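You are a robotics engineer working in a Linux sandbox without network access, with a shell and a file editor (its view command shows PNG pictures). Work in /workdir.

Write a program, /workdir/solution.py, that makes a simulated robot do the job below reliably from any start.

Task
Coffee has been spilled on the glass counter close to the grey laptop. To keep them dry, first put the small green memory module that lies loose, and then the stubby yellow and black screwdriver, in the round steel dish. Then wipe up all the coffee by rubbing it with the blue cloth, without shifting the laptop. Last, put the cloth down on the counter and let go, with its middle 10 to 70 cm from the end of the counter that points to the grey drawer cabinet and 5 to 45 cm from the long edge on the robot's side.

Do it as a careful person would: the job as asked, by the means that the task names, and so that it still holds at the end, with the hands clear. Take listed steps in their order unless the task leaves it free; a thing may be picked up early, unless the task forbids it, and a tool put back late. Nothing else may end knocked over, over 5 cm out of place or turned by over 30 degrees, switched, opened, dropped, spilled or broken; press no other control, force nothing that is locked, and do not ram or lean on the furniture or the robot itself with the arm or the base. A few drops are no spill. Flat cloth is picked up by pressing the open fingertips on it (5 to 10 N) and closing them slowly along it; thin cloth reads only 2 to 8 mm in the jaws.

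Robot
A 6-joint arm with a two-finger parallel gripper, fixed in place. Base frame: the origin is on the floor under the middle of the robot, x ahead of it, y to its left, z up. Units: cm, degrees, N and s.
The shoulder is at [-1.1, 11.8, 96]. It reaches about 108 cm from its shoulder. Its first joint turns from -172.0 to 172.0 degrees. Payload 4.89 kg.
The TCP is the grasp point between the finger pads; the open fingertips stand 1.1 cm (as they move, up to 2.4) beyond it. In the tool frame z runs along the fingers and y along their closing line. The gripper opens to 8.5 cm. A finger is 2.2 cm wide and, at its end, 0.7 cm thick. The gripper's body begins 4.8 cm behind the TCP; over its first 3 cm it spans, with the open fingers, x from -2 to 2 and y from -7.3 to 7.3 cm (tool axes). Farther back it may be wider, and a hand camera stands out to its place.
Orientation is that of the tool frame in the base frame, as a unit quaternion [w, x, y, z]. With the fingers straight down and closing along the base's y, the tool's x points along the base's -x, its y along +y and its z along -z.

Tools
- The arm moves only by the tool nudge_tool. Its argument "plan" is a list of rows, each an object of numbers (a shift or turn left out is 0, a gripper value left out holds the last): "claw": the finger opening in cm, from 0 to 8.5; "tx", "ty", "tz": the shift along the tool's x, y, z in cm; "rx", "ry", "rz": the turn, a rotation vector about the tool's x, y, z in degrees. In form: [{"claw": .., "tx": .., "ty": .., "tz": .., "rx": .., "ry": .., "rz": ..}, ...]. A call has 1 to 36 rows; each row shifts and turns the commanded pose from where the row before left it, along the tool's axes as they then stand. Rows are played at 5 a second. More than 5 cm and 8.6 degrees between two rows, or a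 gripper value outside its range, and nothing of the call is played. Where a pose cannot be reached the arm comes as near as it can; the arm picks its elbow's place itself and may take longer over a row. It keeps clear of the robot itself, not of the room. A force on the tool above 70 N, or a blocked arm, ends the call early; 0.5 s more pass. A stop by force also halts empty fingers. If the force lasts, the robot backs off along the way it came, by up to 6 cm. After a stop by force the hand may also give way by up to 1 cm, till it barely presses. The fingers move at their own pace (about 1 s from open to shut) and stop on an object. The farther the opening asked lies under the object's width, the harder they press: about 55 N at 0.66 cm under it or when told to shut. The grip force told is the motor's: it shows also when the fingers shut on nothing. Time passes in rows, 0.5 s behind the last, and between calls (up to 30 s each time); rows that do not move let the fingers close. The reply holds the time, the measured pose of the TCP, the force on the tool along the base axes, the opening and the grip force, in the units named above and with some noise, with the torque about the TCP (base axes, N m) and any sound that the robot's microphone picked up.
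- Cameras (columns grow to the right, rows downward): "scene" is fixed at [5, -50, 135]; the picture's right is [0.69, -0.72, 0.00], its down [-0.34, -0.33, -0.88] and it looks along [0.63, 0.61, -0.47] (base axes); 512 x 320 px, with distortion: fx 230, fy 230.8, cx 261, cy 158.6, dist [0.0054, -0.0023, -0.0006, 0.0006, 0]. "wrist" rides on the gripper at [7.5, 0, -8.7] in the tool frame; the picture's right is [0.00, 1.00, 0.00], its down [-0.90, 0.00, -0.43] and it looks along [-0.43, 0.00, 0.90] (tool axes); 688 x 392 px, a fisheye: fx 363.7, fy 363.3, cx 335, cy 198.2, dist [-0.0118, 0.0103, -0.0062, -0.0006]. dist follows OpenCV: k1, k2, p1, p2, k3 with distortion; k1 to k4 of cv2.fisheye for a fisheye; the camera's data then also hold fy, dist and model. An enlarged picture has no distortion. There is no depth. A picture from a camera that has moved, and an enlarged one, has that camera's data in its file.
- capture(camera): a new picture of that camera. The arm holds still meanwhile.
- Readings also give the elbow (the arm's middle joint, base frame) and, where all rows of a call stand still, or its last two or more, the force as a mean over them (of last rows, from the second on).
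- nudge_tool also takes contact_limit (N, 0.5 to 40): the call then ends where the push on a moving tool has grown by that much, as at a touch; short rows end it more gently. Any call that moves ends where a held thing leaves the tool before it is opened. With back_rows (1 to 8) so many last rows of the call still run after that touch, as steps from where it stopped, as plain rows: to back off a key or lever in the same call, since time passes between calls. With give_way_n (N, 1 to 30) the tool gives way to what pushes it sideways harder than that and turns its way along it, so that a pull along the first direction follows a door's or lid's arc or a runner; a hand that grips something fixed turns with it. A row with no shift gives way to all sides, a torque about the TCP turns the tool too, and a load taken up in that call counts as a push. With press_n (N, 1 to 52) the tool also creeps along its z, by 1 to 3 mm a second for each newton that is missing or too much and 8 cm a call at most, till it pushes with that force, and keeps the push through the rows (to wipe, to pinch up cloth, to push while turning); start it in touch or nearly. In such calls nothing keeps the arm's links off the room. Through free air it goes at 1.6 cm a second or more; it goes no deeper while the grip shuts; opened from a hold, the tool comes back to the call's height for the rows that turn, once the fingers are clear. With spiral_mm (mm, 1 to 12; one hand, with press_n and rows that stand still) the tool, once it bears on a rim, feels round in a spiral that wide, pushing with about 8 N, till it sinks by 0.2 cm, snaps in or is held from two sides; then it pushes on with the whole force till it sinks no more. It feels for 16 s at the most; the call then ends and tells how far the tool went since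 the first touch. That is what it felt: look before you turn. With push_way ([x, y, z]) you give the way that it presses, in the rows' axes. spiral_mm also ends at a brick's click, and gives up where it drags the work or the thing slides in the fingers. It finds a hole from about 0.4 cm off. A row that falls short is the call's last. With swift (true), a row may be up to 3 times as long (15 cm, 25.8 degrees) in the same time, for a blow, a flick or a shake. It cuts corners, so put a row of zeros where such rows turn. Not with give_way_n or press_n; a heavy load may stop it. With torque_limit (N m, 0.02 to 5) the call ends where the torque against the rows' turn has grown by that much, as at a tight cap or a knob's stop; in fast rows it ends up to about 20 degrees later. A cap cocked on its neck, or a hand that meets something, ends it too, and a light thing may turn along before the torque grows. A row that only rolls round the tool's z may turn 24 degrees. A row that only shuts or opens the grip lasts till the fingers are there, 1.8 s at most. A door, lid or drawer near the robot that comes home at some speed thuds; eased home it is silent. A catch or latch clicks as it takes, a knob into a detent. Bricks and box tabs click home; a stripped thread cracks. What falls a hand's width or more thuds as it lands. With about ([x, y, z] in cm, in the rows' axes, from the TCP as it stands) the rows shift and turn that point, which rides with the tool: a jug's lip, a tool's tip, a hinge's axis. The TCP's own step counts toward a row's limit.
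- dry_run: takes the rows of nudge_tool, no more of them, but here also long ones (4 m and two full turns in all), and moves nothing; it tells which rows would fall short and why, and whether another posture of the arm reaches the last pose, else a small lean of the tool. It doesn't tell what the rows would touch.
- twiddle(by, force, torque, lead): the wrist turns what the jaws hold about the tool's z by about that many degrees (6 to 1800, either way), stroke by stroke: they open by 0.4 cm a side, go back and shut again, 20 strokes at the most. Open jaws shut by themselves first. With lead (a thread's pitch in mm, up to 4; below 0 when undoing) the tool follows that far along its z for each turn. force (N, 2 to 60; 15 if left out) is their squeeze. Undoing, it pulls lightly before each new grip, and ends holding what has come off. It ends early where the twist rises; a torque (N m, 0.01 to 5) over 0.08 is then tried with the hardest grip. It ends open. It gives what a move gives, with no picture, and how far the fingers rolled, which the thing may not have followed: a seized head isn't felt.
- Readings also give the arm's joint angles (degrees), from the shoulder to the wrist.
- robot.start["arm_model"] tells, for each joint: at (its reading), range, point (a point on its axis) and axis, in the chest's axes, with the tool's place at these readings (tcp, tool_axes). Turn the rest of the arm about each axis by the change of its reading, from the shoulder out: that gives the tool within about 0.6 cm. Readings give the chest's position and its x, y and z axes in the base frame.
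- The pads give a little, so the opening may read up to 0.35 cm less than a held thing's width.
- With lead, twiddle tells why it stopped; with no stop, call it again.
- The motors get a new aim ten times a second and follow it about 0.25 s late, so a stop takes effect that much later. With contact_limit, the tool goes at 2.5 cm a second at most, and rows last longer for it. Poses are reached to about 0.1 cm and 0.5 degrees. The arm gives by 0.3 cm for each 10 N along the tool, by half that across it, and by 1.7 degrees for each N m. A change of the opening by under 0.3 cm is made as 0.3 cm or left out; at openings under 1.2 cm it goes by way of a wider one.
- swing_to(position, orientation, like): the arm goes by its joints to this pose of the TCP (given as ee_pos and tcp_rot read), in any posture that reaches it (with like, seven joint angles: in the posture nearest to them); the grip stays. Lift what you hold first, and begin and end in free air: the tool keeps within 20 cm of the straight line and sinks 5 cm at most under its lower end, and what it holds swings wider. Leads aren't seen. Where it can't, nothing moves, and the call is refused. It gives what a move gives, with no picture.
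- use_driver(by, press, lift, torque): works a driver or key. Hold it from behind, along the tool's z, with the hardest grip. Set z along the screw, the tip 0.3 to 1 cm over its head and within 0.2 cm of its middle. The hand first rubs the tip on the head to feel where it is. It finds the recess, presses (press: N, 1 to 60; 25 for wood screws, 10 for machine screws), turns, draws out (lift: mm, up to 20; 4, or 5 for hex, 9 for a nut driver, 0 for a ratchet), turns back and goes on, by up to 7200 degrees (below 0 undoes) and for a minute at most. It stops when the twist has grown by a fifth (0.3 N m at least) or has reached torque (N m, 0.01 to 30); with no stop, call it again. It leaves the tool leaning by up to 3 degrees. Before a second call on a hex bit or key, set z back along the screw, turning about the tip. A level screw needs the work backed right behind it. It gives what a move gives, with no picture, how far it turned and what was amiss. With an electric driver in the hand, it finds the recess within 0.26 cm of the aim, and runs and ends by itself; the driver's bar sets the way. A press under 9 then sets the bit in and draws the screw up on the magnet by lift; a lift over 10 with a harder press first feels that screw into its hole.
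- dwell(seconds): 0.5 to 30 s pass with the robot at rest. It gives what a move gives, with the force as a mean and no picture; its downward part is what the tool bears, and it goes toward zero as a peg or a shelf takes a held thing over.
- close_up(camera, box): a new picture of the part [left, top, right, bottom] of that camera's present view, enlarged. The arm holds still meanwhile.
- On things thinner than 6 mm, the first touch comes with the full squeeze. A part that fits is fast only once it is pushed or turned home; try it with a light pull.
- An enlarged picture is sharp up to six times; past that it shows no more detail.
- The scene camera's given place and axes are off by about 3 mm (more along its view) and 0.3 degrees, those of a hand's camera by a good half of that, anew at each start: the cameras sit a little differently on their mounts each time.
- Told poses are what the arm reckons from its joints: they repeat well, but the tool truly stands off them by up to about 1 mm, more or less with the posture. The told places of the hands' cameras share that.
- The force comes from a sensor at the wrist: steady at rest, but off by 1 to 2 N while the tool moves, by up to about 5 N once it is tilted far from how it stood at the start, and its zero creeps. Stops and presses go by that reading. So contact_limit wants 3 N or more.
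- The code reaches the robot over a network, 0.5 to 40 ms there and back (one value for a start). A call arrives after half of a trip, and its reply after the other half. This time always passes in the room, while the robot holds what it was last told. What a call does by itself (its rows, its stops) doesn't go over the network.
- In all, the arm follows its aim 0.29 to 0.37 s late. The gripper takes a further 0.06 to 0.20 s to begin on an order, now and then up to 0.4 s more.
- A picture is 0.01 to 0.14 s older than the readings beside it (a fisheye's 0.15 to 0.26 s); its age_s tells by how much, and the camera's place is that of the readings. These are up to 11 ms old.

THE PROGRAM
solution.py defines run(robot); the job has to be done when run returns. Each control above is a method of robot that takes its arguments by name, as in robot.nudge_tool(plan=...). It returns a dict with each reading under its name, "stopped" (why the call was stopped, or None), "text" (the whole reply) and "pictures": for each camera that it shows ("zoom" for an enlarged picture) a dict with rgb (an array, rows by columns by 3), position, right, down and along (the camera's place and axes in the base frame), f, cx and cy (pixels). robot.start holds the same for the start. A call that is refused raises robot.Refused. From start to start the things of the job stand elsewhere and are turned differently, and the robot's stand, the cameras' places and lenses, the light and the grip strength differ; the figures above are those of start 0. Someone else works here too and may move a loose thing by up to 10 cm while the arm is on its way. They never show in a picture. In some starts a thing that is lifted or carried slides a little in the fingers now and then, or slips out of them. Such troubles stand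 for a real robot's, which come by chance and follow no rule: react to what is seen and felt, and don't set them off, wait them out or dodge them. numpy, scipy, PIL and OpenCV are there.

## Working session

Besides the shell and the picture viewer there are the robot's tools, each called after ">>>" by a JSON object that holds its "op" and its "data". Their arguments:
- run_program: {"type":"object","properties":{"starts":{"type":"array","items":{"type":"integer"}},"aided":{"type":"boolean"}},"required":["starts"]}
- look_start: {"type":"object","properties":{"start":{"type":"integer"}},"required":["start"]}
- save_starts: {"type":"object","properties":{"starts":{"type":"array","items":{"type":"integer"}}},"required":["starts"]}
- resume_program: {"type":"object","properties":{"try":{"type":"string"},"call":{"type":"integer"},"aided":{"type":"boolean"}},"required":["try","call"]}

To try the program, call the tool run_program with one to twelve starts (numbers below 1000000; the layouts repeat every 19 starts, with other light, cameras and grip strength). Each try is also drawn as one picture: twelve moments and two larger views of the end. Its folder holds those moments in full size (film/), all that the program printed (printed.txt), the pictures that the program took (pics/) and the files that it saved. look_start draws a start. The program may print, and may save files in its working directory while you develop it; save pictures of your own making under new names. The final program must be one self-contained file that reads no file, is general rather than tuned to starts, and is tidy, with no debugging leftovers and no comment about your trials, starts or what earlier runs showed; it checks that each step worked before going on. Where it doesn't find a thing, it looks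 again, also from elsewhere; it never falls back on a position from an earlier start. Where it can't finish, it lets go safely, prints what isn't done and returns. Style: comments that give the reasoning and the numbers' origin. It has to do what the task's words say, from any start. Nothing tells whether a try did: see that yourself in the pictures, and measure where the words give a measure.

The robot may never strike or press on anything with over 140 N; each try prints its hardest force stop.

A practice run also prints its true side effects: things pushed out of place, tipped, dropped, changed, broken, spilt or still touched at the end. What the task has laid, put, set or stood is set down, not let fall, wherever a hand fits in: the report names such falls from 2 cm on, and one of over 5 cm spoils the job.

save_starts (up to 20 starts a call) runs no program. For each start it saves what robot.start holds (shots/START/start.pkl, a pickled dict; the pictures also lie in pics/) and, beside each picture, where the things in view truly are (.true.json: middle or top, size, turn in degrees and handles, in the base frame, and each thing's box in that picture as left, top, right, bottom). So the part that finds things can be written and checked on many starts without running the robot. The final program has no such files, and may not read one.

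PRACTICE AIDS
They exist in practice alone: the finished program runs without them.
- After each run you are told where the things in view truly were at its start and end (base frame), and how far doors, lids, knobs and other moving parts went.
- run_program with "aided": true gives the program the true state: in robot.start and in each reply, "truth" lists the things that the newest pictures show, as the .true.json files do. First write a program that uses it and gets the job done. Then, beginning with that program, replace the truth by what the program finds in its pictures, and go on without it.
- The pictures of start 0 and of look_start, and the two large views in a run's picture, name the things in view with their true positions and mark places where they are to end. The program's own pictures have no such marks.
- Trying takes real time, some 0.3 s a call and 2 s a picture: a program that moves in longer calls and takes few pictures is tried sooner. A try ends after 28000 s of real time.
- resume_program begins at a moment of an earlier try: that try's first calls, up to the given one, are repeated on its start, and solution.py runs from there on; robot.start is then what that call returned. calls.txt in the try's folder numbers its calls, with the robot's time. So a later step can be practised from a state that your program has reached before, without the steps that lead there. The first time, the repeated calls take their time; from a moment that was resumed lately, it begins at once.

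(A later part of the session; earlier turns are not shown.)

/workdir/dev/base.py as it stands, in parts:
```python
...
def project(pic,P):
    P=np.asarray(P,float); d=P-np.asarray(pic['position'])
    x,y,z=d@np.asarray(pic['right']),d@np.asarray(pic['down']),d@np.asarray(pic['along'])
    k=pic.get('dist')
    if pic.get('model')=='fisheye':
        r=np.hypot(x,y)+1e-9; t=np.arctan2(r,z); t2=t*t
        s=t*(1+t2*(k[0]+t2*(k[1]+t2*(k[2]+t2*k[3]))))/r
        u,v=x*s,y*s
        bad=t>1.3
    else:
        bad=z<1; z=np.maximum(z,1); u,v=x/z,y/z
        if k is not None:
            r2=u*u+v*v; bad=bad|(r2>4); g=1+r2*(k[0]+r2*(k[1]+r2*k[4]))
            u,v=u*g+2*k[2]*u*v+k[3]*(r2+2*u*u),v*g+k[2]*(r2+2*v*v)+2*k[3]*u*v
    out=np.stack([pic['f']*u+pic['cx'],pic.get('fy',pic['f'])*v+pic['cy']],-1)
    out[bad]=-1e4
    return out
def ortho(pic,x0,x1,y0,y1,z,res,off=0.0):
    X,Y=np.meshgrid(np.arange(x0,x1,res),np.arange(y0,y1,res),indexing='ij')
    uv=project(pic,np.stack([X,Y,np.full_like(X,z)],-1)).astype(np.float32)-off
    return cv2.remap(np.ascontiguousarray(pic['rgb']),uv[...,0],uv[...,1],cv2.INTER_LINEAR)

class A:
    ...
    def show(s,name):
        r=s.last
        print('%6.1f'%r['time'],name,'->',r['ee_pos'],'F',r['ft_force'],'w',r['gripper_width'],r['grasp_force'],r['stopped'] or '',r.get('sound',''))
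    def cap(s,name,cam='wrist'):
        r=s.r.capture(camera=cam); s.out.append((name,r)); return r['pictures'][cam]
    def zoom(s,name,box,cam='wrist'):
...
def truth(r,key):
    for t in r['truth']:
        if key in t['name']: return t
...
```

```bash
cd /workdir; cat > dev/mos.py <<'EOF'
exec(open('dev/base.py').read())
import glob,re
T=[]
for d in sorted(glob.glob('runs/00[78]_start*'),key=lambda s:int(s.split('start')[1])):
    out=pickle.load(open(d+'/out.pkl','rb')); res=0.25; best=None
    for n,r in out:
        if n!='survey': continue
        p=r['pictures']['wrist']
        o=ortho(p,36,110,-56,95,80,res)
        X,Y=np.meshgrid(np.arange(36,110,res),np.arange(-56,95,res),indexing='ij')
        dd=np.abs(Y-p['position'][1]); dd[o.sum(-1)==0]=1e9
        if best is None: best=dd; M=o
        else:
            m=dd<best; M[m]=o[m]; best[m]=dd[m]
    M=np.ascontiguousarray(M[...,::-1]); cv2.putText(M,d.split('start')[1],(3,20),0,.7,(0,0,255),2); T.append(M)
while len(T)%3: T.append(T[0]*0)
cv2.imwrite('tmp/m.png',np.vstack([np.hstack(T[i:i+3]) for i in range(0,len(T),3)]))
EOF
python3 dev/mos.py
```

```text
(no output)
```

View /workdir/tmp/m.png

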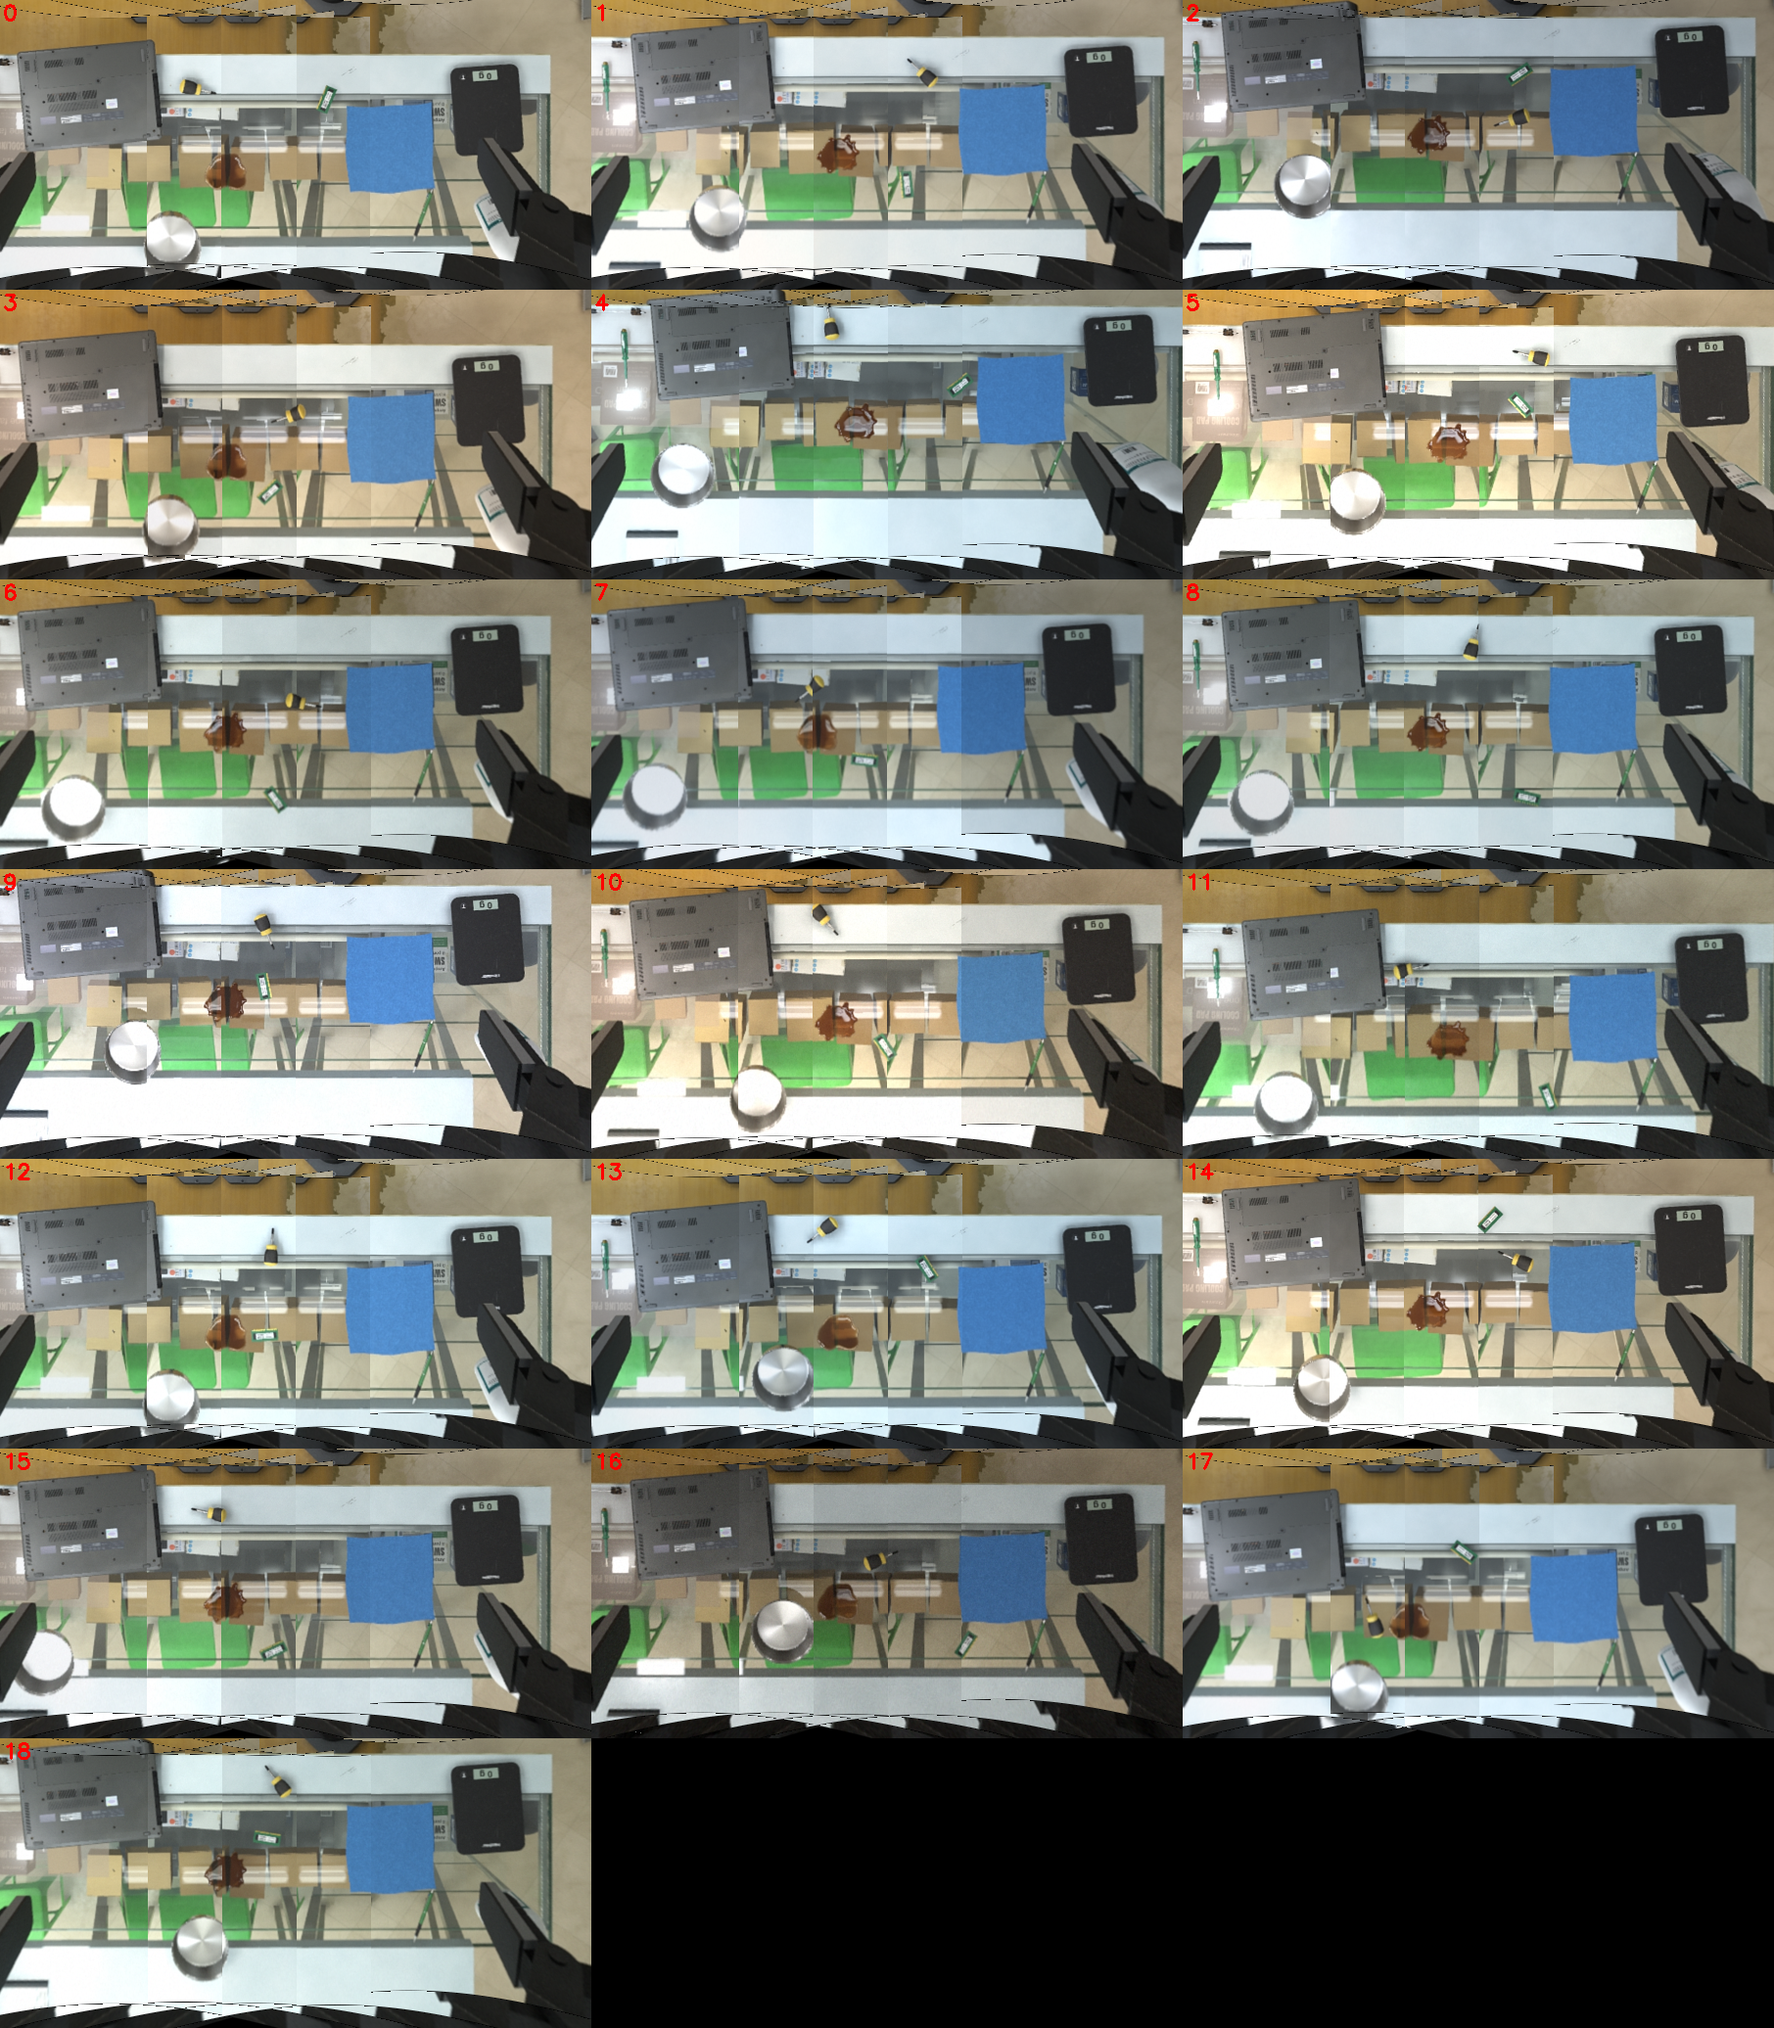

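```bash
cd /workdir; cat > dev/z.py <<'EOF'
exec(open('dev/base.py').read())
import glob,re
T={'memory':[],'stubby':[],'dish':[]}
for d in sorted(glob.glob('runs/00[78]_start*'),key=lambda s:int(s.split('start')[1])):
    out=pickle.load(open(d+'/out.pkl','rb'))
    for n,r in out:
        if n.endswith('_zoom'):
            k=n[:-5]; p=r['pictures']['zoom']; t=truth(r,k); c=t['centre']
            h,z={'memory':(5,80.3),'stubby':(6.5,81.8),'dish':(10,84.2)}[k]
            o=ortho(p,c[0]-h,c[0]+h,c[1]-h,c[1]+h,z,2*h/180)[:180,:180]
            T[k].append(o[...,::-1])
R=[]
for k,v in T.items():
    v.append(v[0]*0); R+=[np.hstack(v[:10]),np.hstack(v[10:])]
cv2.imwrite('tmp/m.png',np.vstack(R))
EOF
python3 dev/z.py
```

```text
(no output)
```

View /workdir/tmp/m.png

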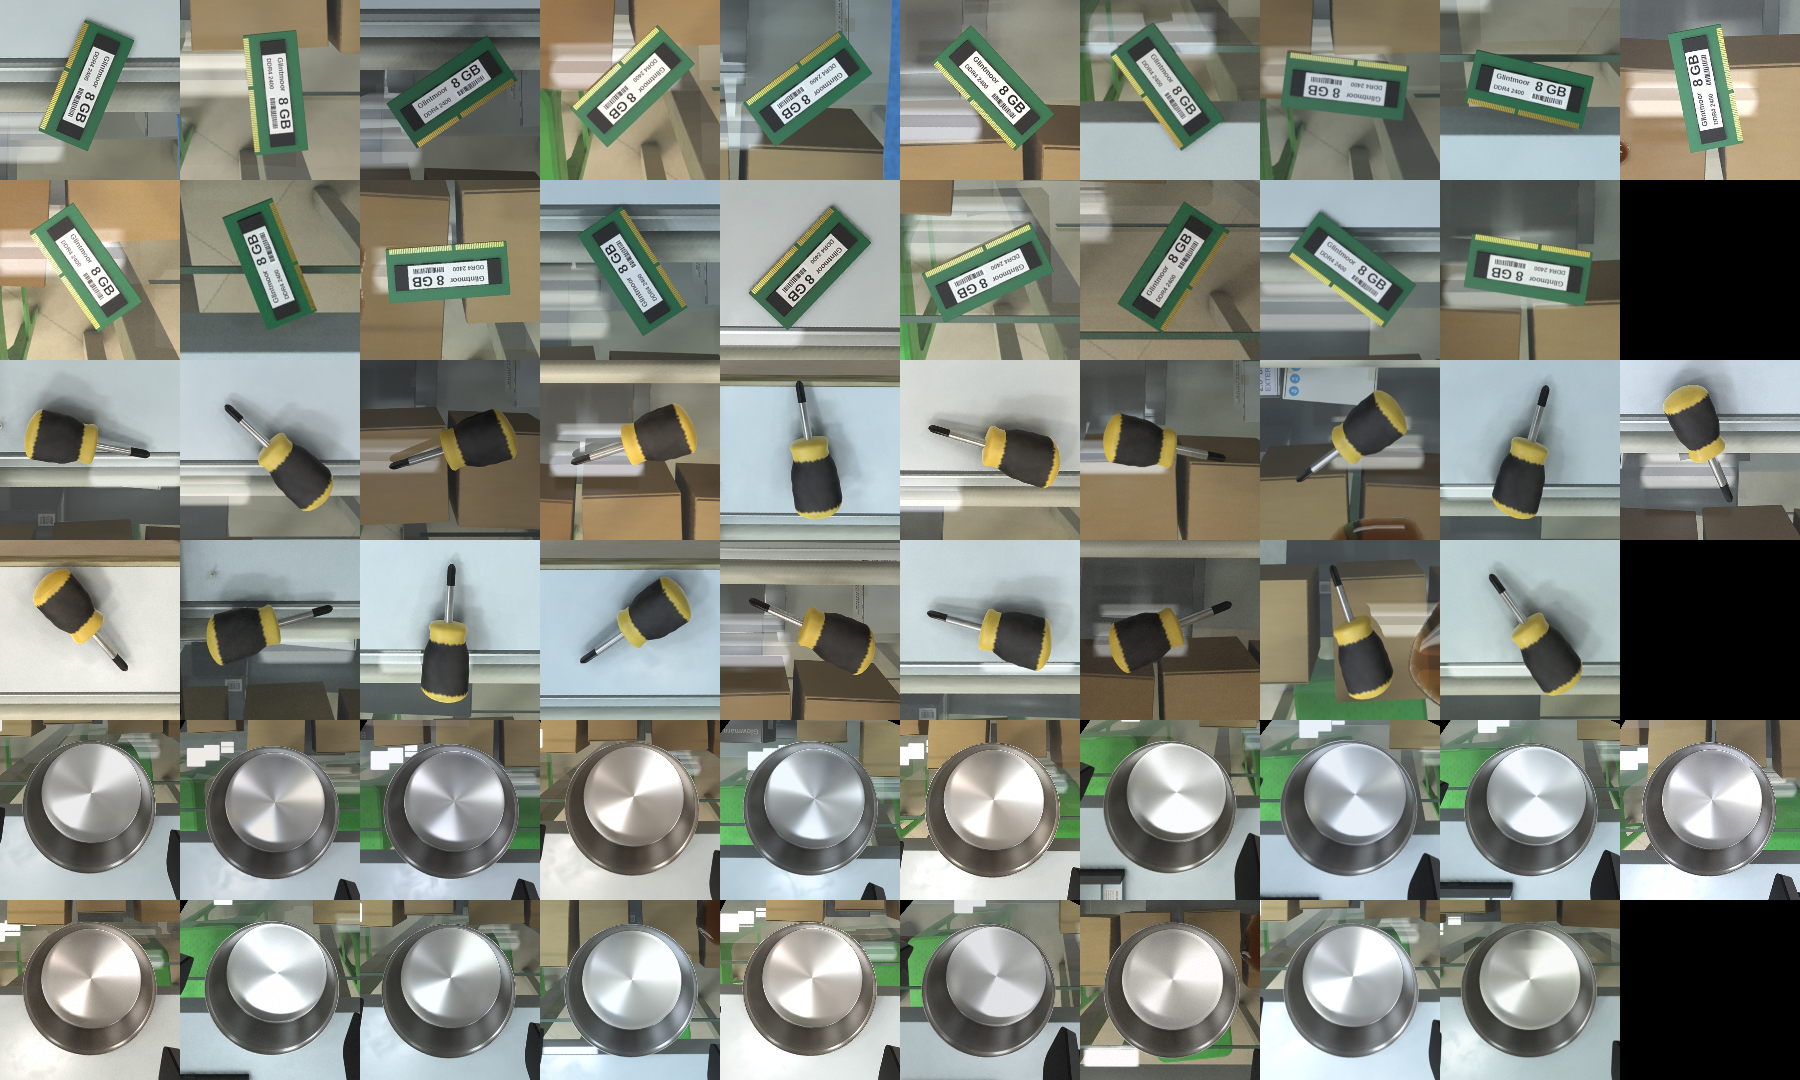

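```bash
cd /workdir; cat > dev/data.py <<'EOF'
import glob,pickle,numpy as np
def load(pats=('runs/00[78]_start*',)):
    D=[]
    for d in sorted(sum((glob.glob(p) for p in pats),[]),key=lambda s:int(s.split('start')[1])):
        out=pickle.load(open(d+'/out.pkl','rb')); T={}
        for n,r in out:
            for t in r.get('truth',[]): T[t['name']]=t
        g=lambda k:[v for n,v in T.items() if k in n][0]
        top=np.array(g('left counter')['top'])
        D.append(dict(n=int(d.split('start')[1]),module=g('memory'),driver=g('stubby'),dish=g('dish'),cloth=g('cloth'),off=top[:2]-[75,46],
          start=out[0][1],survey=[r['pictures']['wrist'] for n,r in out if n=='survey'],
          pics={n:list(r['pictures'].values())[0] for n,r in out if n not in('survey','start')}))
    return D
EOF
cat > dev/z.py <<'EOF'
exec(open('dev/base.py').read()); exec(open('dev/data.py').read())
D=load()
def canon(p,t,z,h,res):
    u,v=np.meshgrid(np.arange(-h,h,res),np.arange(-h/2,h/2,res)); a=np.radians(t['yaw'])
    P=np.stack([t['centre'][0]+u*np.cos(a)-v*np.sin(a),t['centre'][1]+u*np.sin(a)+v*np.cos(a),u*0+z],-1)
    uv=project(p,P).astype(np.float32); return cv2.remap(p['rgb'],uv[...,0],uv[...,1],1)
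M=np.mean([canon(d['pics']['memory_zoom'],d['module'],80.3,6,.02) for d in D],0)
S=np.mean([canon(d['pics']['stubby_zoom'],d['driver'],81.7,6,.02) for d in D],0)
im=np.ascontiguousarray(np.hstack([M,S]).astype(np.uint8)[...,::-1])
im[::50,::4]=(0,0,255); im[::4,::50]=(0,0,255); cv2.imwrite('tmp/m.png',im)
def col(p,t,pts):
    a=np.radians(t['yaw']); pts=np.array(pts,float)
    P=np.stack([t['centre'][0]+pts[:,0]*np.cos(a)-pts[:,1]*np.sin(a),t['centre'][1]+pts[:,0]*np.sin(a)+pts[:,1]*np.cos(a),pts[:,2]],-1)
    uv=np.round(project(p,P)).astype(int); H,W=p['rgb'].shape[:2]
    c=np.median(p['rgb'][np.clip(uv[:,1],0,H-1),np.clip(uv[:,0],0,W-1)],0)+4
    return [np.log(c[0]/c[1]),np.log(c[2]/c[1]),c[1]]
near=lambda d,y: min(d['survey'],key=lambda p:abs(p['position'][1]-y))
def rep(name,L): L=np.array(L); print(name.ljust(14),'R/G',np.round(np.percentile(L[:,0],[0,50,100]),2),'B/G',np.round(np.percentile(L[:,1],[0,50,100]),2),'G',np.percentile(L[:,2],[0,50,100]))
for nm,key,pts in (('green','module',[(s*3.1,y,80.3) for s in(-1,1) for y in(-.5,0,.5)]),('label','module',[(x,y,80.4) for x in np.arange(-2,2,.3) for y in (-.3,0,.3,.6)]),
   ('collar','driver',[(.2,y,83) for y in(-.4,0,.4)]),('grip','driver',[(-2.3,y,83.2) for y in(-.4,0,.4)])):
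    z={'module':'memory_zoom','driver':'stubby_zoom'}[key]
    rep(nm+' zoom',[col(d['pics'][z],d[key],pts) for d in D]); rep(nm+' survey',[col(near(d,d[key]['centre'][1]),d[key],pts) for d in D])
for nm,xy in (('cloth',(74,44)),('coffee',(82.5,0)),('strip',(52,45)),('wood',(48,0)),('laptop',(66,-22))):
    rep(nm,[col(near(d,xy[1]+d['off'][1]),dict(centre=d['off']+xy,yaw=0),[(i*.4,j*.4,80) for i in(-1,0,1) for j in(-1,0,1)]) for d in D])
# dish radial profile at floor height
pr=[]
for d in D:
    p=d['pics']['dish_zoom']; c=np.array(d['dish']['centre']); g=cv2.cvtColor(p['rgb'],cv2.COLOR_RGB2GRAY).astype(np.float32)
    t=np.radians(np.arange(0,360,3)); r=np.arange(5,8.5,.1); row=[]
    for z in (80.15,84.2):
        P=np.stack([c[0]+r[:,None]*np.cos(t),c[1]+r[:,None]*np.sin(t),0*r[:,None]*t+z],-1); uv=project(p,P).astype(np.float32)
        s=cv2.remap(g,uv[...,0],uv[...,1],1); row.append(np.abs(np.diff(s,axis=0)).mean(1))
    pr.append(row)
for q in np.mean(pr,0): print({round(float(a+.05),2):int(b) for a,b in zip(r,q)})
EOF
python3 dev/z.py
```

```text
green zoom     R/G [-0.72 -0.51  0.01] B/G [-0.3  -0.24 -0.02] G [ 69.  102.5 148. ]
green survey   R/G [-0.57 -0.33 -0.11] B/G [-0.3  -0.22 -0.04] G [ 82.5 113.5 155. ]
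label zoom     R/G [-0.08 -0.02  0.02] B/G [-0.03  0.    0.04] G [165.5 222.  259. ]
label survey   R/G [-0.08 -0.05  0.02] B/G [-0.05 -0.01  0.03] G [171.5 195.  258.5]
collar zoom    R/G [-0.    0.1   0.16] B/G [-0.77 -0.61 -0.03] G [119. 190. 216.]
collar survey  R/G [-0.02  0.09  0.13] B/G [-0.73 -0.6  -0.08] G [139. 197. 252.]
grip zoom      R/G [-0.05  0.    0.09] B/G [-0.1  -0.02  0.04] G [47. 65. 75.]
grip survey    R/G [-0.05  0.    0.11] B/G [-0.08 -0.02  0.06] G [44. 75. 93.]
cloth          R/G [-0.57 -0.51 -0.44] B/G [0.31 0.36 0.41] G [101. 127. 146.]
coffee         R/G [0.37 0.45 0.53] B/G [-0.58 -0.47 -0.3 ] G [39. 59. 89.]
strip          R/G [-0.12 -0.07 -0.  ] B/G [-0.03  0.02  0.06] G [172. 218. 247.]
wood           R/G [-0.1   0.22  0.3 ] B/G [-0.71 -0.56  0.05] G [ 63. 102. 232.]
laptop         R/G [-0.08 -0.02  0.03] B/G [-0.09 -0.02  0.03] G [ 86. 112. 125.]
{5.05: 1, 5.15: 1, 5.25: 1, 5.35: 2, 5.45: 3, 5.55: 4, 5.65: 5, 5.75: 6, 5.85: 6, 5.95: 7, 6.05: 8, 6.15: 9, 6.25: 13, 6.35: 14, 6.45: 14, 6.55: 14, 6.65: 15, 6.75: 16, 6.85: 17, 6.95: 15, 7.05: 12, 7.15: 10, 7.25: 9, 7.35: 7, 7.45: 6, 7.55: 5, 7.65: 5, 7.75: 5, 7.85: 5, 7.95: 5, 8.05: 5, 8.15: 5, 8.25: 5, 8.35: 5}
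{5.05: 5, 5.15: 5, 5.25: 4, 5.35: 4, 5.45: 4, 5.55: 4, 5.65: 4, 5.75: 4, 5.85: 4, 5.95: 4, 6.05: 4, 6.15: 4, 6.25: 4, 6.35: 5, 6.45: 6, 6.55: 6, 6.65: 7, 6.75: 11, 6.85: 13, 6.95: 14, 7.05: 15, 7.15: 21, 7.25: 26, 7.35: 29, 7.45: 26, 7.55: 20, 7.65: 16, 7.75: 8, 7.85: 4, 7.95: 3, 8.05: 3, 8.15: 3, 8.25: 3, 8.35: 3}
```

View /workdir/tmp/m.png

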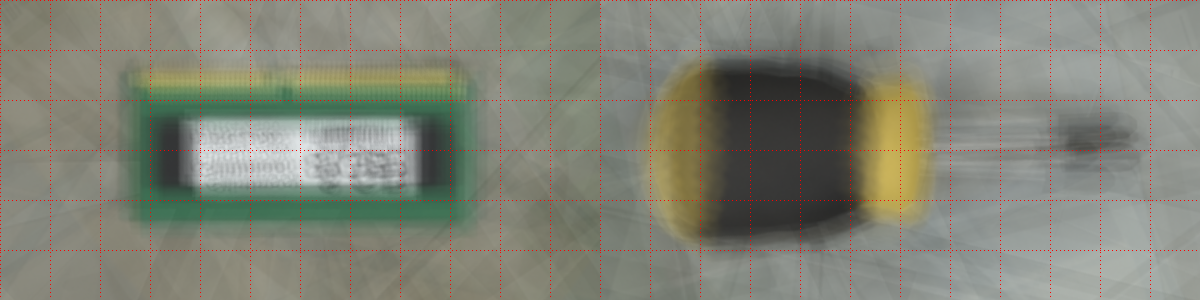

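```bash
cd /workdir; mkdir -p src; cat > src/p1_see.py <<'EOF'
"""Put the memory module and the screwdriver in the dish, wipe up the coffee, lay the cloth down.

Units are cm, degrees and N, in the robot's base frame, unless a name says otherwise.

The counter is of glass, so a picture also shows boxes and a stool far below it, and lamps
mirrored in it. Pictures are therefore redrawn as top views of one level: what lies on that
level stays in place from view to view, while everything else wanders and averages out.
"""
from collections import namedtuple

import cv2
import numpy as np
from scipy import ndimage
from scipy.spatial.transform import Rotation

# ---------------------------------------------------------------------------------- the things
# Sizes and colours (RGB) are measured on top views of the things. A thing's own frame has u
# along its length and v across it. A patch is (colour, ((u, half width), ...), v of its axis);
# later patches cover earlier ones.
Kind = namedtuple("Kind", "name patches level length width grip_u tip_gap opening")
GREEN, GOLD, CHIP, LABEL = (62, 108, 84), (175, 170, 100), (58, 60, 60), (190, 192, 192)
YELLOW, RUBBER = (195, 175, 90), (60, 60, 60)
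MODULE = Kind(
    "memory module",
    ((GREEN, ((-3.4, 1.5), (3.4, 1.5)), 0.0), (GOLD, ((-3.2, 0.14), (3.2, 0.14)), -1.36),
     (CHIP, ((-2.9, 0.72), (2.9, 0.72)), 0.1), (LABEL, ((-2.3, 0.78), (2.3, 0.78)), 0.15)),
    level=0.3,       # height of the face that is seen
    length=6.8, width=3.0, grip_u=0.0,
    tip_gap=0.03,    # the board is so thin that the fingertips must all but touch the glass
    opening=5.0)     # 1 cm to spare on each side; the hand camera is good to about 0.3 cm
SCREWDRIVER = Kind(
    "screwdriver",
    ((YELLOW, ((-4.9, 0.6), (-4.5, 1.35), (-3.85, 1.75)), 0.0),
     (RUBBER, ((-3.85, 1.75), (-2.0, 1.65), (-0.75, 1.25)), 0.0),
     (YELLOW, ((-0.75, 1.35), (0.3, 1.35), (0.55, 1.0)), 0.0)),
    level=2.4,       # mean height of the upper half of the 3.3 cm thick handle
    length=9.5, width=3.5,
    grip_u=-2.3,     # the fat of the handle, close to the centre of mass
    tip_gap=0.7,     # well below the handle's axis, yet above stray screws on the counter
    opening=5.8)
DISH_RIM, DISH_FLOOR, DISH_HEIGHT = 7.35, 6.5, 4.2      # two radii and the rim's height
LAPTOP_SIZE, LAPTOP_HEIGHT = (34.3, 24.4), 2.8

# How far the fingertips stand beyond the TCP at each opening, felt on a flat top.
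TIP_OPENINGS = (0.0, 2.0, 3.0, 4.0, 5.0, 6.0, 7.0, 8.5)
TIP_LENGTHS = (2.37, 2.40, 2.34, 2.22, 2.09, 1.89, 1.58, 1.06)

Found = namedtuple("Found", "xy yaw score")


def tip_length(opening):
    return float(np.interp(opening, TIP_OPENINGS, TIP_LENGTHS))


def heading(degrees):
    return np.array([np.cos(np.radians(degrees)), np.sin(np.radians(degrees))])


def bearing(vector):
    return float(np.degrees(np.arctan2(vector[1], vector[0])))


def wrap(degrees):
    return (degrees + 180.0) % 360.0 - 180.0


def own_frame(points, xy, yaw):
    """Points of the counter as (u, v) of a thing that lies at xy, turned by yaw."""
    offset = np.asarray(points) - xy
    return offset @ heading(yaw), offset @ heading(yaw + 90)


def box_distance(points, xy, yaw, size):
    """Distance of points from a rectangle's outline, below 0 inside it."""
    u, v = own_frame(points, xy, yaw)
    du, dv = np.abs(u) - size[0] / 2, np.abs(v) - size[1] / 2
    return np.hypot(np.maximum(du, 0), np.maximum(dv, 0)) + np.minimum(np.maximum(du, dv), 0)


def orientation(reading):
    w, x, y, z = reading["tcp_rot"]
    return Rotation.from_quat([x, y, z, w])


# ------------------------------------------------------------------------------------ pictures
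def project(picture, points):
    """Pixel (column, row) of base-frame points in a hand camera picture, fisheye or enlarged."""
    ray = np.asarray(points, float) - picture["position"]
    x, y, z = ray @ picture["right"], ray @ picture["down"], ray @ picture["along"]
    if picture.get("model") == "fisheye":
        radius = np.hypot(x, y) + 1e-9
        angle = np.minimum(np.arctan2(radius, z), 1.4)     # the polynomial folds back beyond
        scale = angle * np.polyval([*picture["dist"][3::-1], 1.0], angle ** 2) / radius
    else:
        scale = 1.0 / np.maximum(z, 0.5)
    return np.stack([picture["f"] * x * scale + picture["cx"],
                     picture.get("fy", picture["f"]) * y * scale + picture["cy"]], -1)


def prepare(reading, name):
    """The reply's picture, with its log colours and a mask of the pixels free of the fingers."""
    picture = dict(reading["pictures"][name])
    picture["log"] = np.log(picture["rgb"].astype(np.float32) + 6)      # + 6 calms dark grain
    free = np.ones(picture["rgb"].shape[:2], np.uint8)
    half, tip = reading["gripper_width"] / 2, tip_length(reading["gripper_width"])
    # Cross-sections (half depth in x, inner y, outer y, z) of a pad and of the links above it.
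    pad = ((1.3, half - 0.2, half + 1.1, tip + 0.2), (1.3, half - 0.2, half + 1.7, tip - 3.8))
    links = ((1.7, half - 0.4, half + 3.0, tip - 3.2), (2.2, 0.0, 7.6, -7.0))
    for part in (pad, links):
        for side in (-1, 1):
            corners = [(sign * x, side * y, z) for x, inner, outer, z in part
                       for sign in (-1, 1) for y in (inner, outer)]
            pixels = project(picture, orientation(reading).apply(corners) + reading["ee_pos"])
            cv2.fillConvexPoly(free, cv2.convexHull(pixels.astype(np.int32)), 0)
    picture["free"] = free
    return picture


class Grid:
    """A level patch, sampled every `step` cm. Rows run along x and columns along y."""

    def __init__(self, low, high, step):
        self.step = step
        axes = [np.arange(a, b + step / 2, step) for a, b in zip(low, high)]
        self.xy = np.stack(np.meshgrid(*axes, indexing="ij"), -1)

    @classmethod
    def around(cls, xy, half, step):
        half = step * np.ceil(half / step)      # so that xy itself is the middle cell
        return cls(np.subtract(xy, half), np.add(xy, half), step)

    def view(self, picture, z):
        """One picture's top view of the level z: (log colours, which cells it sees)."""
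        points = np.dstack([self.xy, np.full(self.xy.shape[:2], z)])
        pixels = project(picture, points).astype(np.float32)
        cell = self.step * picture["f"] / max(picture["position"][2] - z, 5.0)      # in pixels
        smooth = cv2.GaussianBlur(picture["log"], (0, 0), max(0.3 * cell, 0.3))
        colours = cv2.remap(smooth, pixels, None, cv2.INTER_LINEAR, borderMode=cv2.BORDER_REPLICATE)
        return colours, cv2.remap(picture["free"], pixels, None, cv2.INTER_NEAREST) > 0

    def blend(self, pictures, z):
        """Mean top view, in which a steeper line of sight counts more; NaN where none sees."""
        total, weights = 0.0, 0.0
        for picture in pictures:
            colours, seen = self.view(picture, z)
            slope = np.linalg.norm(self.xy - picture["position"][:2], axis=-1)
            weight = seen / (1 + (slope / (picture["position"][2] - z)) ** 2) ** 4
            total, weights = total + colours * weight[..., None], weights + weight
        return (total / np.where(weights > 0, weights, np.nan)[..., None]).astype(np.float32)

    def cells(self, cm):
        return max(1, int(round(cm / self.step)))

    def disc(self, radius):
        return cv2.getStructuringElement(cv2.MORPH_ELLIPSE, (2 * self.cells(radius) + 1,) * 2)

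    def best(self, scores):
        cell = np.unravel_index(np.argmax(scores), scores.shape)
        return self.xy[cell], float(scores[cell])


def tints(colours):
    """log(red / green) and log(blue / green), which light and shade leave nearly unchanged."""
    return colours[..., 0] - colours[..., 1], colours[..., 2] - colours[..., 1]


def correlate(image, kernel):
    return cv2.filter2D(image, -1, kernel.astype(np.float32), borderType=cv2.BORDER_CONSTANT)


def largest_part(mask):
    labels, count = ndimage.label(mask)
    return labels == 1 + np.argmax(np.bincount(labels.ravel())[1:]) if count else mask


# ------------------------------------------------------------------- module and screwdriver
def features(colours):
    """Brightness and the two tints; the tints are doubled to weigh about as much."""
    red, blue = tints(colours)
    return np.stack([colours[..., 1], 2 * red, 2 * blue], -1)


def template(kind, yaw, step):
    """A thing's look from above, drawn three times finer and then averaged: (features, cover)."""
    size = 2 * int(np.ceil(0.55 * kind.length / step)) + 1
    axis = (np.arange(3 * size) - (3 * size - 1) / 2) * step / 3
    u, v = own_frame(np.stack(np.meshgrid(axis, axis, indexing="ij"), -1), 0.0, yaw)
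    drawing = np.zeros((3 * size, 3 * size, 4), np.float32)
    for colour, profile, middle in kind.patches:
        inside = np.abs(v - middle) < np.interp(u, *zip(*profile), left=0, right=0)
        drawing[inside] = [*features(np.log(np.array(colour) + 6.0)), 1.0]
    drawing = cv2.resize(drawing, (size, size), interpolation=cv2.INTER_AREA)
    return drawing[..., :3] / np.maximum(drawing[..., 3:], 1e-6), drawing[..., 3] ** 2


def match(kind, pictures, z, grid, yaws):
    """Best fit of the template. The score, 2 cov / (var + var) over the thing's own area, is 1
    for a perfect copy and ignores exposure, colour cast and whatever lies around the thing."""
    image = features(grid.blend(pictures, z + kind.level))
    seen = np.isfinite(image[..., 0])
    if not seen.any():
        return Found(grid.xy[0, 0], 0.0, 0.0)
    image = np.where(seen[..., None], image - image[seen].mean(0), 0).astype(np.float32)
    power = (image ** 2).sum(-1)
    results = []
    for yaw in yaws:
        look, cover = template(kind, yaw, grid.step)
        cover = cover / cover.sum()
        look = look - (look * cover[..., None]).sum((0, 1))
        covariance = sum(correlate(image[..., c], look[..., c] * cover) for c in range(3))
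        variance = correlate(power, cover) - (correlate(image, cover) ** 2).sum(-1)
        xy, score = grid.best(2 * covariance / (variance + ((look ** 2).sum(-1) * cover).sum()))
        results.append(Found(xy, float(wrap(yaw)), score))
    return max(results, key=lambda found: found.score)


def find_thing(kind, pictures, z, low, high):
    """Search a rectangle of the counter coarsely, then sharpen the best fit."""
    found = match(kind, pictures, z, Grid(low, high, 0.25), range(0, 360, 10))
    # The module is nearly the same either way round, so both ways are sharpened.
    yaws = [found.yaw + flip + turn for flip in (0, 180) for turn in range(-10, 11, 2)]
    return match(kind, pictures, z, Grid.around(found.xy, 0.55 * kind.length + 1, 0.1), yaws)


# ---------------------------------------------------------------------------- dish and laptop
def edge_directions(grid, pictures, z):
    """Edges on the level z, as cos and sin of twice their normal's angle, averaged over the
    views. All clear edges count alike, so bright lamps do not outvote a dull steel rim."""
    total, count = 0.0, 0.0
    for picture in pictures:
        colours, seen = grid.view(picture, z)
        seen = ndimage.binary_erosion(seen, iterations=2)
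        gx, gy = (ndimage.gaussian_filter(colours, (0.7, 0.7, 0), order) for order in
                  ((1, 0, 0), (0, 1, 0)))
        strength = (gx ** 2 + gy ** 2).mean(-1) + 0.02 ** 2      # 2 % a cell: above the grain
        field = np.dstack([(gx ** 2 - gy ** 2).mean(-1), (2 * gx * gy).mean(-1)])
        total, count = total + field * (seen / strength)[..., None], count + seen
    return (total / np.maximum(count, 1)[..., None]).astype(np.float32)


def outline_scores(field, distance, step):
    """How well edges follow an outline that is given by a map of signed distances from it."""
    nx, ny = np.gradient(distance, step)
    weight = np.exp(-0.5 * (distance / max(0.8 * step, 0.15)) ** 2)
    weight /= weight.sum()
    return (correlate(field[..., 0], weight * (nx ** 2 - ny ** 2))
            + correlate(field[..., 1], weight * 2 * nx * ny))


def find_dish(pictures, z, low, high, step=0.2):
    """The dish is two circles, one above the other: its rim and the edge of its floor."""
    grid = Grid(np.subtract(low, DISH_RIM), np.add(high, DISH_RIM), step)
    radii = np.linalg.norm(Grid.around((0, 0), DISH_RIM + 1, step).xy, axis=-1)
    scores = sum(share * outline_scores(edge_directions(grid, pictures, z + height), radii - radius, step)
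                 for radius, height, share in ((DISH_RIM, DISH_HEIGHT, 0.65), (DISH_FLOOR, 0.2, 0.35)))
    xy, score = grid.best(scores)
    return Found(xy, 0.0, score)


def find_laptop(pictures, z, low, high):
    """The laptop is a rectangle of known size that is plain grey inside."""
    grid = Grid(low, high, 0.5)
    field = edge_directions(grid, pictures, z + LAPTOP_HEIGHT)
    colours = grid.blend(pictures, z + LAPTOP_HEIGHT)
    grey = ((np.hypot(*tints(colours)) < 0.15) & (colours[..., 1] < np.log(150))).astype(np.float32)
    cells = Grid.around((0, 0), 23, grid.step).xy
    results = []
    for yaw in range(0, 180, 2):
        distance = box_distance(cells, 0.0, yaw, LAPTOP_SIZE)
        inside = (distance < 0) / (distance < 0).sum()
        xy, score = grid.best(outline_scores(field, distance, grid.step) * correlate(grey, inside))
        results.append(Found(xy, yaw, score))
    return max(results, key=lambda found: found.score)


# ------------------------------------------------------------------- cloth, coffee and counter
def is_blue(colours):
    """The cloth's blue exceeds its red by about 0.85 in log units, by 0.4 where it is wet."""
    return colours[..., 2] - colours[..., 0] > 0.38


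def find_level(pictures, low, high):
    """The counter's height: the level on which the cloth's outlines from all views agree."""
    grid = Grid(low, high, 0.5)

    def disagreement(z):
        views = [grid.view(picture, z) for picture in pictures]
        blue = np.sum([largest_part(is_blue(colours) & seen) for colours, seen in views], 0)
        count = np.sum([seen for _, seen in views], 0)
        return (blue * (count - blue)).sum() / max((blue * (count - 1)).sum(), 1e-6) if blue.any() else 1.0

    z = min(np.arange(60.0, 101.0, 4.0), key=disagreement)      # from a low table to a bar
    for span in (2.0, 1.0, 0.5, 0.25):
        z = min((z - span, z, z + span), key=disagreement)
    return float(z)


def find_cloth(pictures, z, low, high):
    """The cells that the cloth covers, or None. Even in a heap it covers over 60 cm2."""
    grid = Grid(low, high, 0.4)
    blue = is_blue(grid.blend(pictures, z + 0.3)).astype(np.uint8)
    blue = largest_part(cv2.morphologyEx(blue, cv2.MORPH_OPEN, grid.disc(1.0)))
    return grid.xy[blue > 0] if blue.sum() * grid.step ** 2 > 60 else None


def find_corner(pictures, z, low, high):
    """The counter's corner on the robot's left, where the drawer cabinet stands, with the
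    bearing from there back along the long edge. A white strip, 10 cm wide, runs along that edge."""
    grid = Grid(low, high, 0.4)
    colours = grid.blend(pictures, z)
    red, blue = tints(colours)
    white = (blue - red > -0.1) & (blue - red < 0.3) & (colours[..., 1] > np.log(140))
    labels, count = ndimage.label(cv2.morphologyEx(white.astype(np.uint8), cv2.MORPH_OPEN, grid.disc(0.8)))
    strips = []
    for label in range(1, count + 1):
        cells = grid.xy[labels == label]
        middle, size, angle = cv2.minAreaRect(cells.astype(np.float32))
        if max(size) > 50 and min(size) > 5:
            strips.append((middle[0], cells, angle if size[0] > size[1] else angle + 90))
    if not strips:
        return None
    _, cells, yaw = min(strips, key=lambda strip: strip[0])      # a white table stands behind
    yaw = yaw if heading(yaw)[1] < 0 else yaw + 180
    along, inward = own_frame(cells, 0.0, yaw)
    return Found(along.min() * heading(yaw) + inward.min() * heading(yaw + 90), wrap(yaw), 1.0)
EOF
cat > dev/t1.py <<'EOF'
import sys,time,glob,pickle
exec(open('src/p1_see.py').read())
def load(pats=('runs/00[78]_start*',)):
    D=[]
    for d in sorted(sum((glob.glob(p) for p in pats),[]),key=lambda s:int(s.split('start')[1])):
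        out=pickle.load(open(d+'/out.pkl','rb')); T={}
        for n,r in out:
            for t in r.get('truth',[]): T[t['name']]=t
        g=lambda k:[v for n,v in T.items() if k in n][0]
        top=np.array(g('left counter')['top'])
        D.append(dict(n=int(d.split('start')[1]),module=g('memory'),driver=g('stubby'),dish=g('dish'),cloth=g('cloth'),off=top[:2]-[75,46],
          survey=[prepare(r,'wrist') for n,r in out if n=='survey'],
          pics={n:prepare(r,list(r['pictures'])[0]) for n,r in out if n not in('survey','start')}))
    return D
def err(f,t): return '%5.2f %5.2f %4.0f s%.2f'%(*(f.xy-t['centre'][:2]),wrap(f.yaw-t['yaw']),f.score)
LO,HI=(32,-60),(108,95)
if __name__=='__main__':
  D=load()
  p=D[0]['survey'][2]; im=p['rgb'].copy(); im[p['free']==0,0]=200; cv2.imwrite('tmp/m.png',im[...,::-1])
  for d in D:
    S=d['survey']; t=[time.time()]
    z=find_level(S,LO,HI); t.append(time.time())
    m=find_thing(MODULE,S,80,LO,HI); s=find_thing(SCREWDRIVER,S,80,LO,HI); t.append(time.time())
    di=find_dish(S,80,LO,HI); t.append(time.time()); l=find_laptop(S,80,LO,HI); t.append(time.time())
    c=find_cloth(S,80,LO,HI); k=find_corner(S,80,LO,HI)
    print(d['n'],'z',z,'M',err(m,d['module']),'S',err(s,d['driver']),'D',np.round(di.xy-d['dish']['centre'][:2],1),round(di.score,2),'L',l.xy-d['off'],l.yaw,round(l.score,2),'C',np.round(c.mean(0)-d['cloth']['centre'][:2],1),'K',np.round(k.xy-d['off'],1),round(k.yaw),np.round(np.diff(t),1) if d['n']==0 else '')
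EOF
python3 dev/t1.py
```

```text
Traceback (most recent call last):
  File "/workdir/dev/t1.py", line 18, in <module>
    D=load()
  File "/workdir/dev/t1.py", line 12, in load
    survey=[prepare(r,'wrist') for n,r in out if n=='survey'],
            ~~~~~~~^^^^^^^^^^^
  File "<string>", line 105, in prepare
KeyError: 'gripper_width'
```

View /workdir/tmp/m.png

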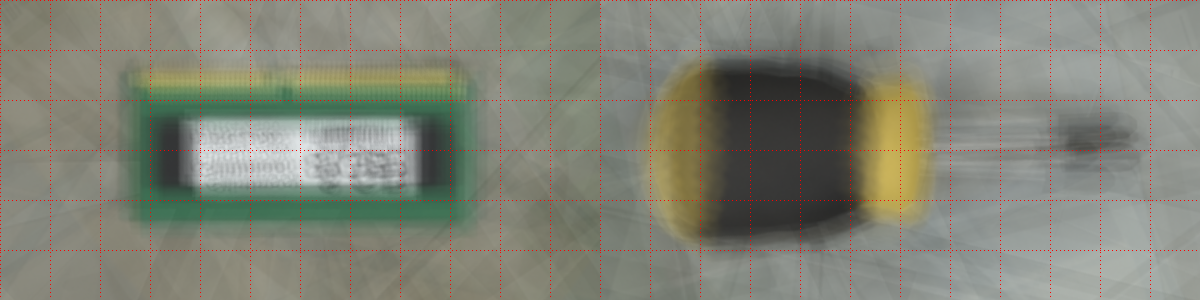

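```bash
cd /workdir; python3 - <<'EOF'
s=open('src/p1_see.py').read()
s=s.replace('''def prepare(reading, name):
    """The reply's picture, with its log colours and a mask of the pixels free of the fingers."""
    picture = dict(reading["pictures"][name])''','''def prepare(picture, reading):
    """The picture, with its log colours and a mask of the pixels that the fingers leave free."""
    picture = dict(picture)''')
open('src/p1_see.py','w').write(s)
s=open('dev/t1.py').read()
s=s.replace("def load(",'''def fake(pic,st):
    w=st['pictures']['wrist']; M=lambda p:np.array([p['right'],p['down'],p['along']]).T
    dR=Rotation.from_matrix(M(pic)@M(w).T); R=dR*orientation(st); x,y,z,q=R.as_quat()
    return prepare(pic,dict(gripper_width=8.5,tcp_rot=[q,x,y,z],ee_pos=pic['position']+dR.apply(np.array(st['ee_pos'])-w['position'])))
def load(''')
s=s.replace("prepare(r,'wrist')","fake(r['pictures']['wrist'],out[0][1])").replace("prepare(r,list(r['pictures'])[0])","fake(list(r['pictures'].values())[0],out[0][1])")
open('dev/t1.py','w').write(s)
EOF
python3 dev/t1.py; python3 -c "
import pickle
for i in range(0,19,3):
    w=pickle.load(open(f'shots/{i}/start.pkl','rb')); p=w['pictures']['wrist']; print((p['position']-w['ee_pos']).round(1),p['along'],p['f'],p['rgb'].shape)"
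```

```text
0 z 79.75 M -0.45 -0.35   -1 s0.86 S -0.50 -0.15    1 s0.88 D [-0.4 -0.2] 0.4 L [ 60.  -32.5] 96 0.66 C [-0.7 -0.4] K [50.  84.4] -90 [0.5 4.8 0.8 0.8]
1 z 80.0 M -0.00  0.15    0 s0.80 S  0.00  0.10    0 s0.88 D [0.1 0.5] 0.53 L [ 60.5 -31.5] 96 0.58 C [-0.1  0.1] K [50.6 72.6] -90 
2 z 80.25 M  0.10  0.05    0 s0.89 S -0.15 -0.15   -2 s0.90 D [0.3 0.1] 0.6 L [ 60.5 -32. ] 94 0.7 C [0. 0.] K [50.4 69.4] -90 
3 z 80.0 M -0.35 -0.05    0 s0.77 S -0.55 -0.25   -3 s0.87 D [-0.2 -0. ] 0.46 L [ 60. -32.] 94 0.67 C [-0.5 -0. ] K [50.4 84.4] -90 
4 z 80.0 M -0.25 -0.20   -1 s0.88 S  4.00  0.75  179 s0.86 D [-0.2 -0.2] 0.5 L [ 60. -32.] 94 0.69 C [-0.2 -0.2] K [48.9 73.6] -89 
5 z 80.25 M -0.05  0.15   -1 s0.86 S -0.10  0.00    0 s0.87 D [ 0.1 -0. ] 0.57 L [ 60. -32.] 94 0.53 C [-0.1  0.1] K [50.6 84.8] -90 
6 z 79.75 M -0.40 -0.35    0 s0.71 S -1.35 -4.55 -179 s0.88 D [-0.5 -0.2] 0.55 L [ 60. -32.] 96 0.62 C [-0.4 -0.4] K [50.2 72. ] -90 
7 z 80.25 M -0.20 -0.35   -1 s0.75 S -0.30 -0.55   -1 s0.86 D [ 0.2 -0.4] 0.51 L [ 60.  -32.5] 96 0.7 C [-0.4 -0.3] K [49.8 72.4] -90 
8 z 79.75 M -0.30 -0.25   -1 s0.75 S -0.25 -0.05    0 s0.88 D [-0.4 -0. ] 0.54 L [ 60. -32.] 96 0.66 C [-0.3 -0.2] K [50.2 85. ] -90 
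9 z 80.0 M -0.25 -0.25    1 s0.86 S -0.05 -0.25    0 s0.90 D [-0.1 -0. ] 0.55 L [ 60.  -32.5] 94 0.61 C [-0.3 -0.3] K [50.  73.6] -90 
10 z 80.0 M -0.35 -0.30    1 s0.81 S -0.15 -0.30   -1 s0.89 D [-0.3 -0.2] 0.6 L [ 60. -32.] 96 0.59 C [-0.5 -0.4] K [50.  71.8] -90 
11 z 79.75 M -0.40  0.05    0 s0.81 S -0.50  0.05   -1 s0.89 D [-0.5 -0.1] 0.48 L [ 60. -32.] 94 0.67 C [-0.6 -0.1] K [50. 72.] -90 
12 z 80.25 M  0.15 -0.30    0 s0.80 S  0.00 -0.20   -1 s0.89 D [ 0.2 -0.1] 0.41 L [ 60.5 -32. ] 94 0.59 C [ 0.  -0.2] K [50.4 84.8] -90 
13 z 79.75 M -0.05 -0.10   -1 s0.86 S  0.05 -0.25   -1 s0.88 D [0.1 0.2] 0.59 L [ 60.5 -32. ] 94 0.69 C [-0.3 -0.2] K [50.4 85. ] -90 
14 z 80.25 M -0.30 -0.10   -1 s0.84 S -0.45 -0.25   -1 s0.88 D [-0.3 -0.2] 0.56 L [ 60. -32.] 94 0.63 C [-0.4 -0.3] K [50.2 70.6] -90 
15 z 80.0 M -0.00 -0.35    1 s0.80 S  0.10 -0.40    0 s0.87 D [-0.1 -0.4] 0.45 L [ 60.5 -32. ] 94 0.65 C [-0.1 -0.4] K [50.6 84.4] -90 
16 z 80.25 M -0.20  0.00   -1 s0.80 S -0.45  0.10    0 s0.90 D [0.  0.2] 0.6 L [ 60. -32.] 94 0.68 C [-0.3  0.1] K [50.2 65. ] -90 
17 z 80.25 M -0.15  0.05    1 s0.83 S -0.20  0.10    2 s0.87 D [0.1 0.2] 0.43 L [ 60. -32.] 96 0.67 C [-0.3  0. ] K [50.  72.8] -90 
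18 z 80.25 M -0.20 -0.30   -1 s0.85 S -0.35 -0.40   -1 s0.86 D [ 0.2 -0.1] 0.66 L [ 60.5 -32.5] 94 0.66 C [-0.3 -0.2] K [50.  84.8] -90 
[-7.6  0.   8.7] [ 4.292e-01 -8.000e-04 -9.032e-01] 363.7 (392, 688, 3)
[-7.6  0.1  8.7] [ 0.4285 -0.0016 -0.9035] 363.7 (392, 688, 3)
[-7.6  0.1  8.7] [ 0.4318  0.0012 -0.9019] 363.7 (392, 688, 3)
[-7.5 -0.1  8.7] [ 0.4311  0.002  -0.9023] 363.7 (392, 688, 3)
[-7.5 -0.1  8.7] [ 0.4299 -0.0011 -0.9029] 363.7 (392, 688, 3)
[-7.5 -0.1  8.7] [ 4.305e-01 -3.000e-04 -9.026e-01] 363.7 (392, 688, 3)
[-7.6  0.1  8.7] [ 0.4279 -0.0015 -0.9039] 363.7 (392, 688, 3)
```

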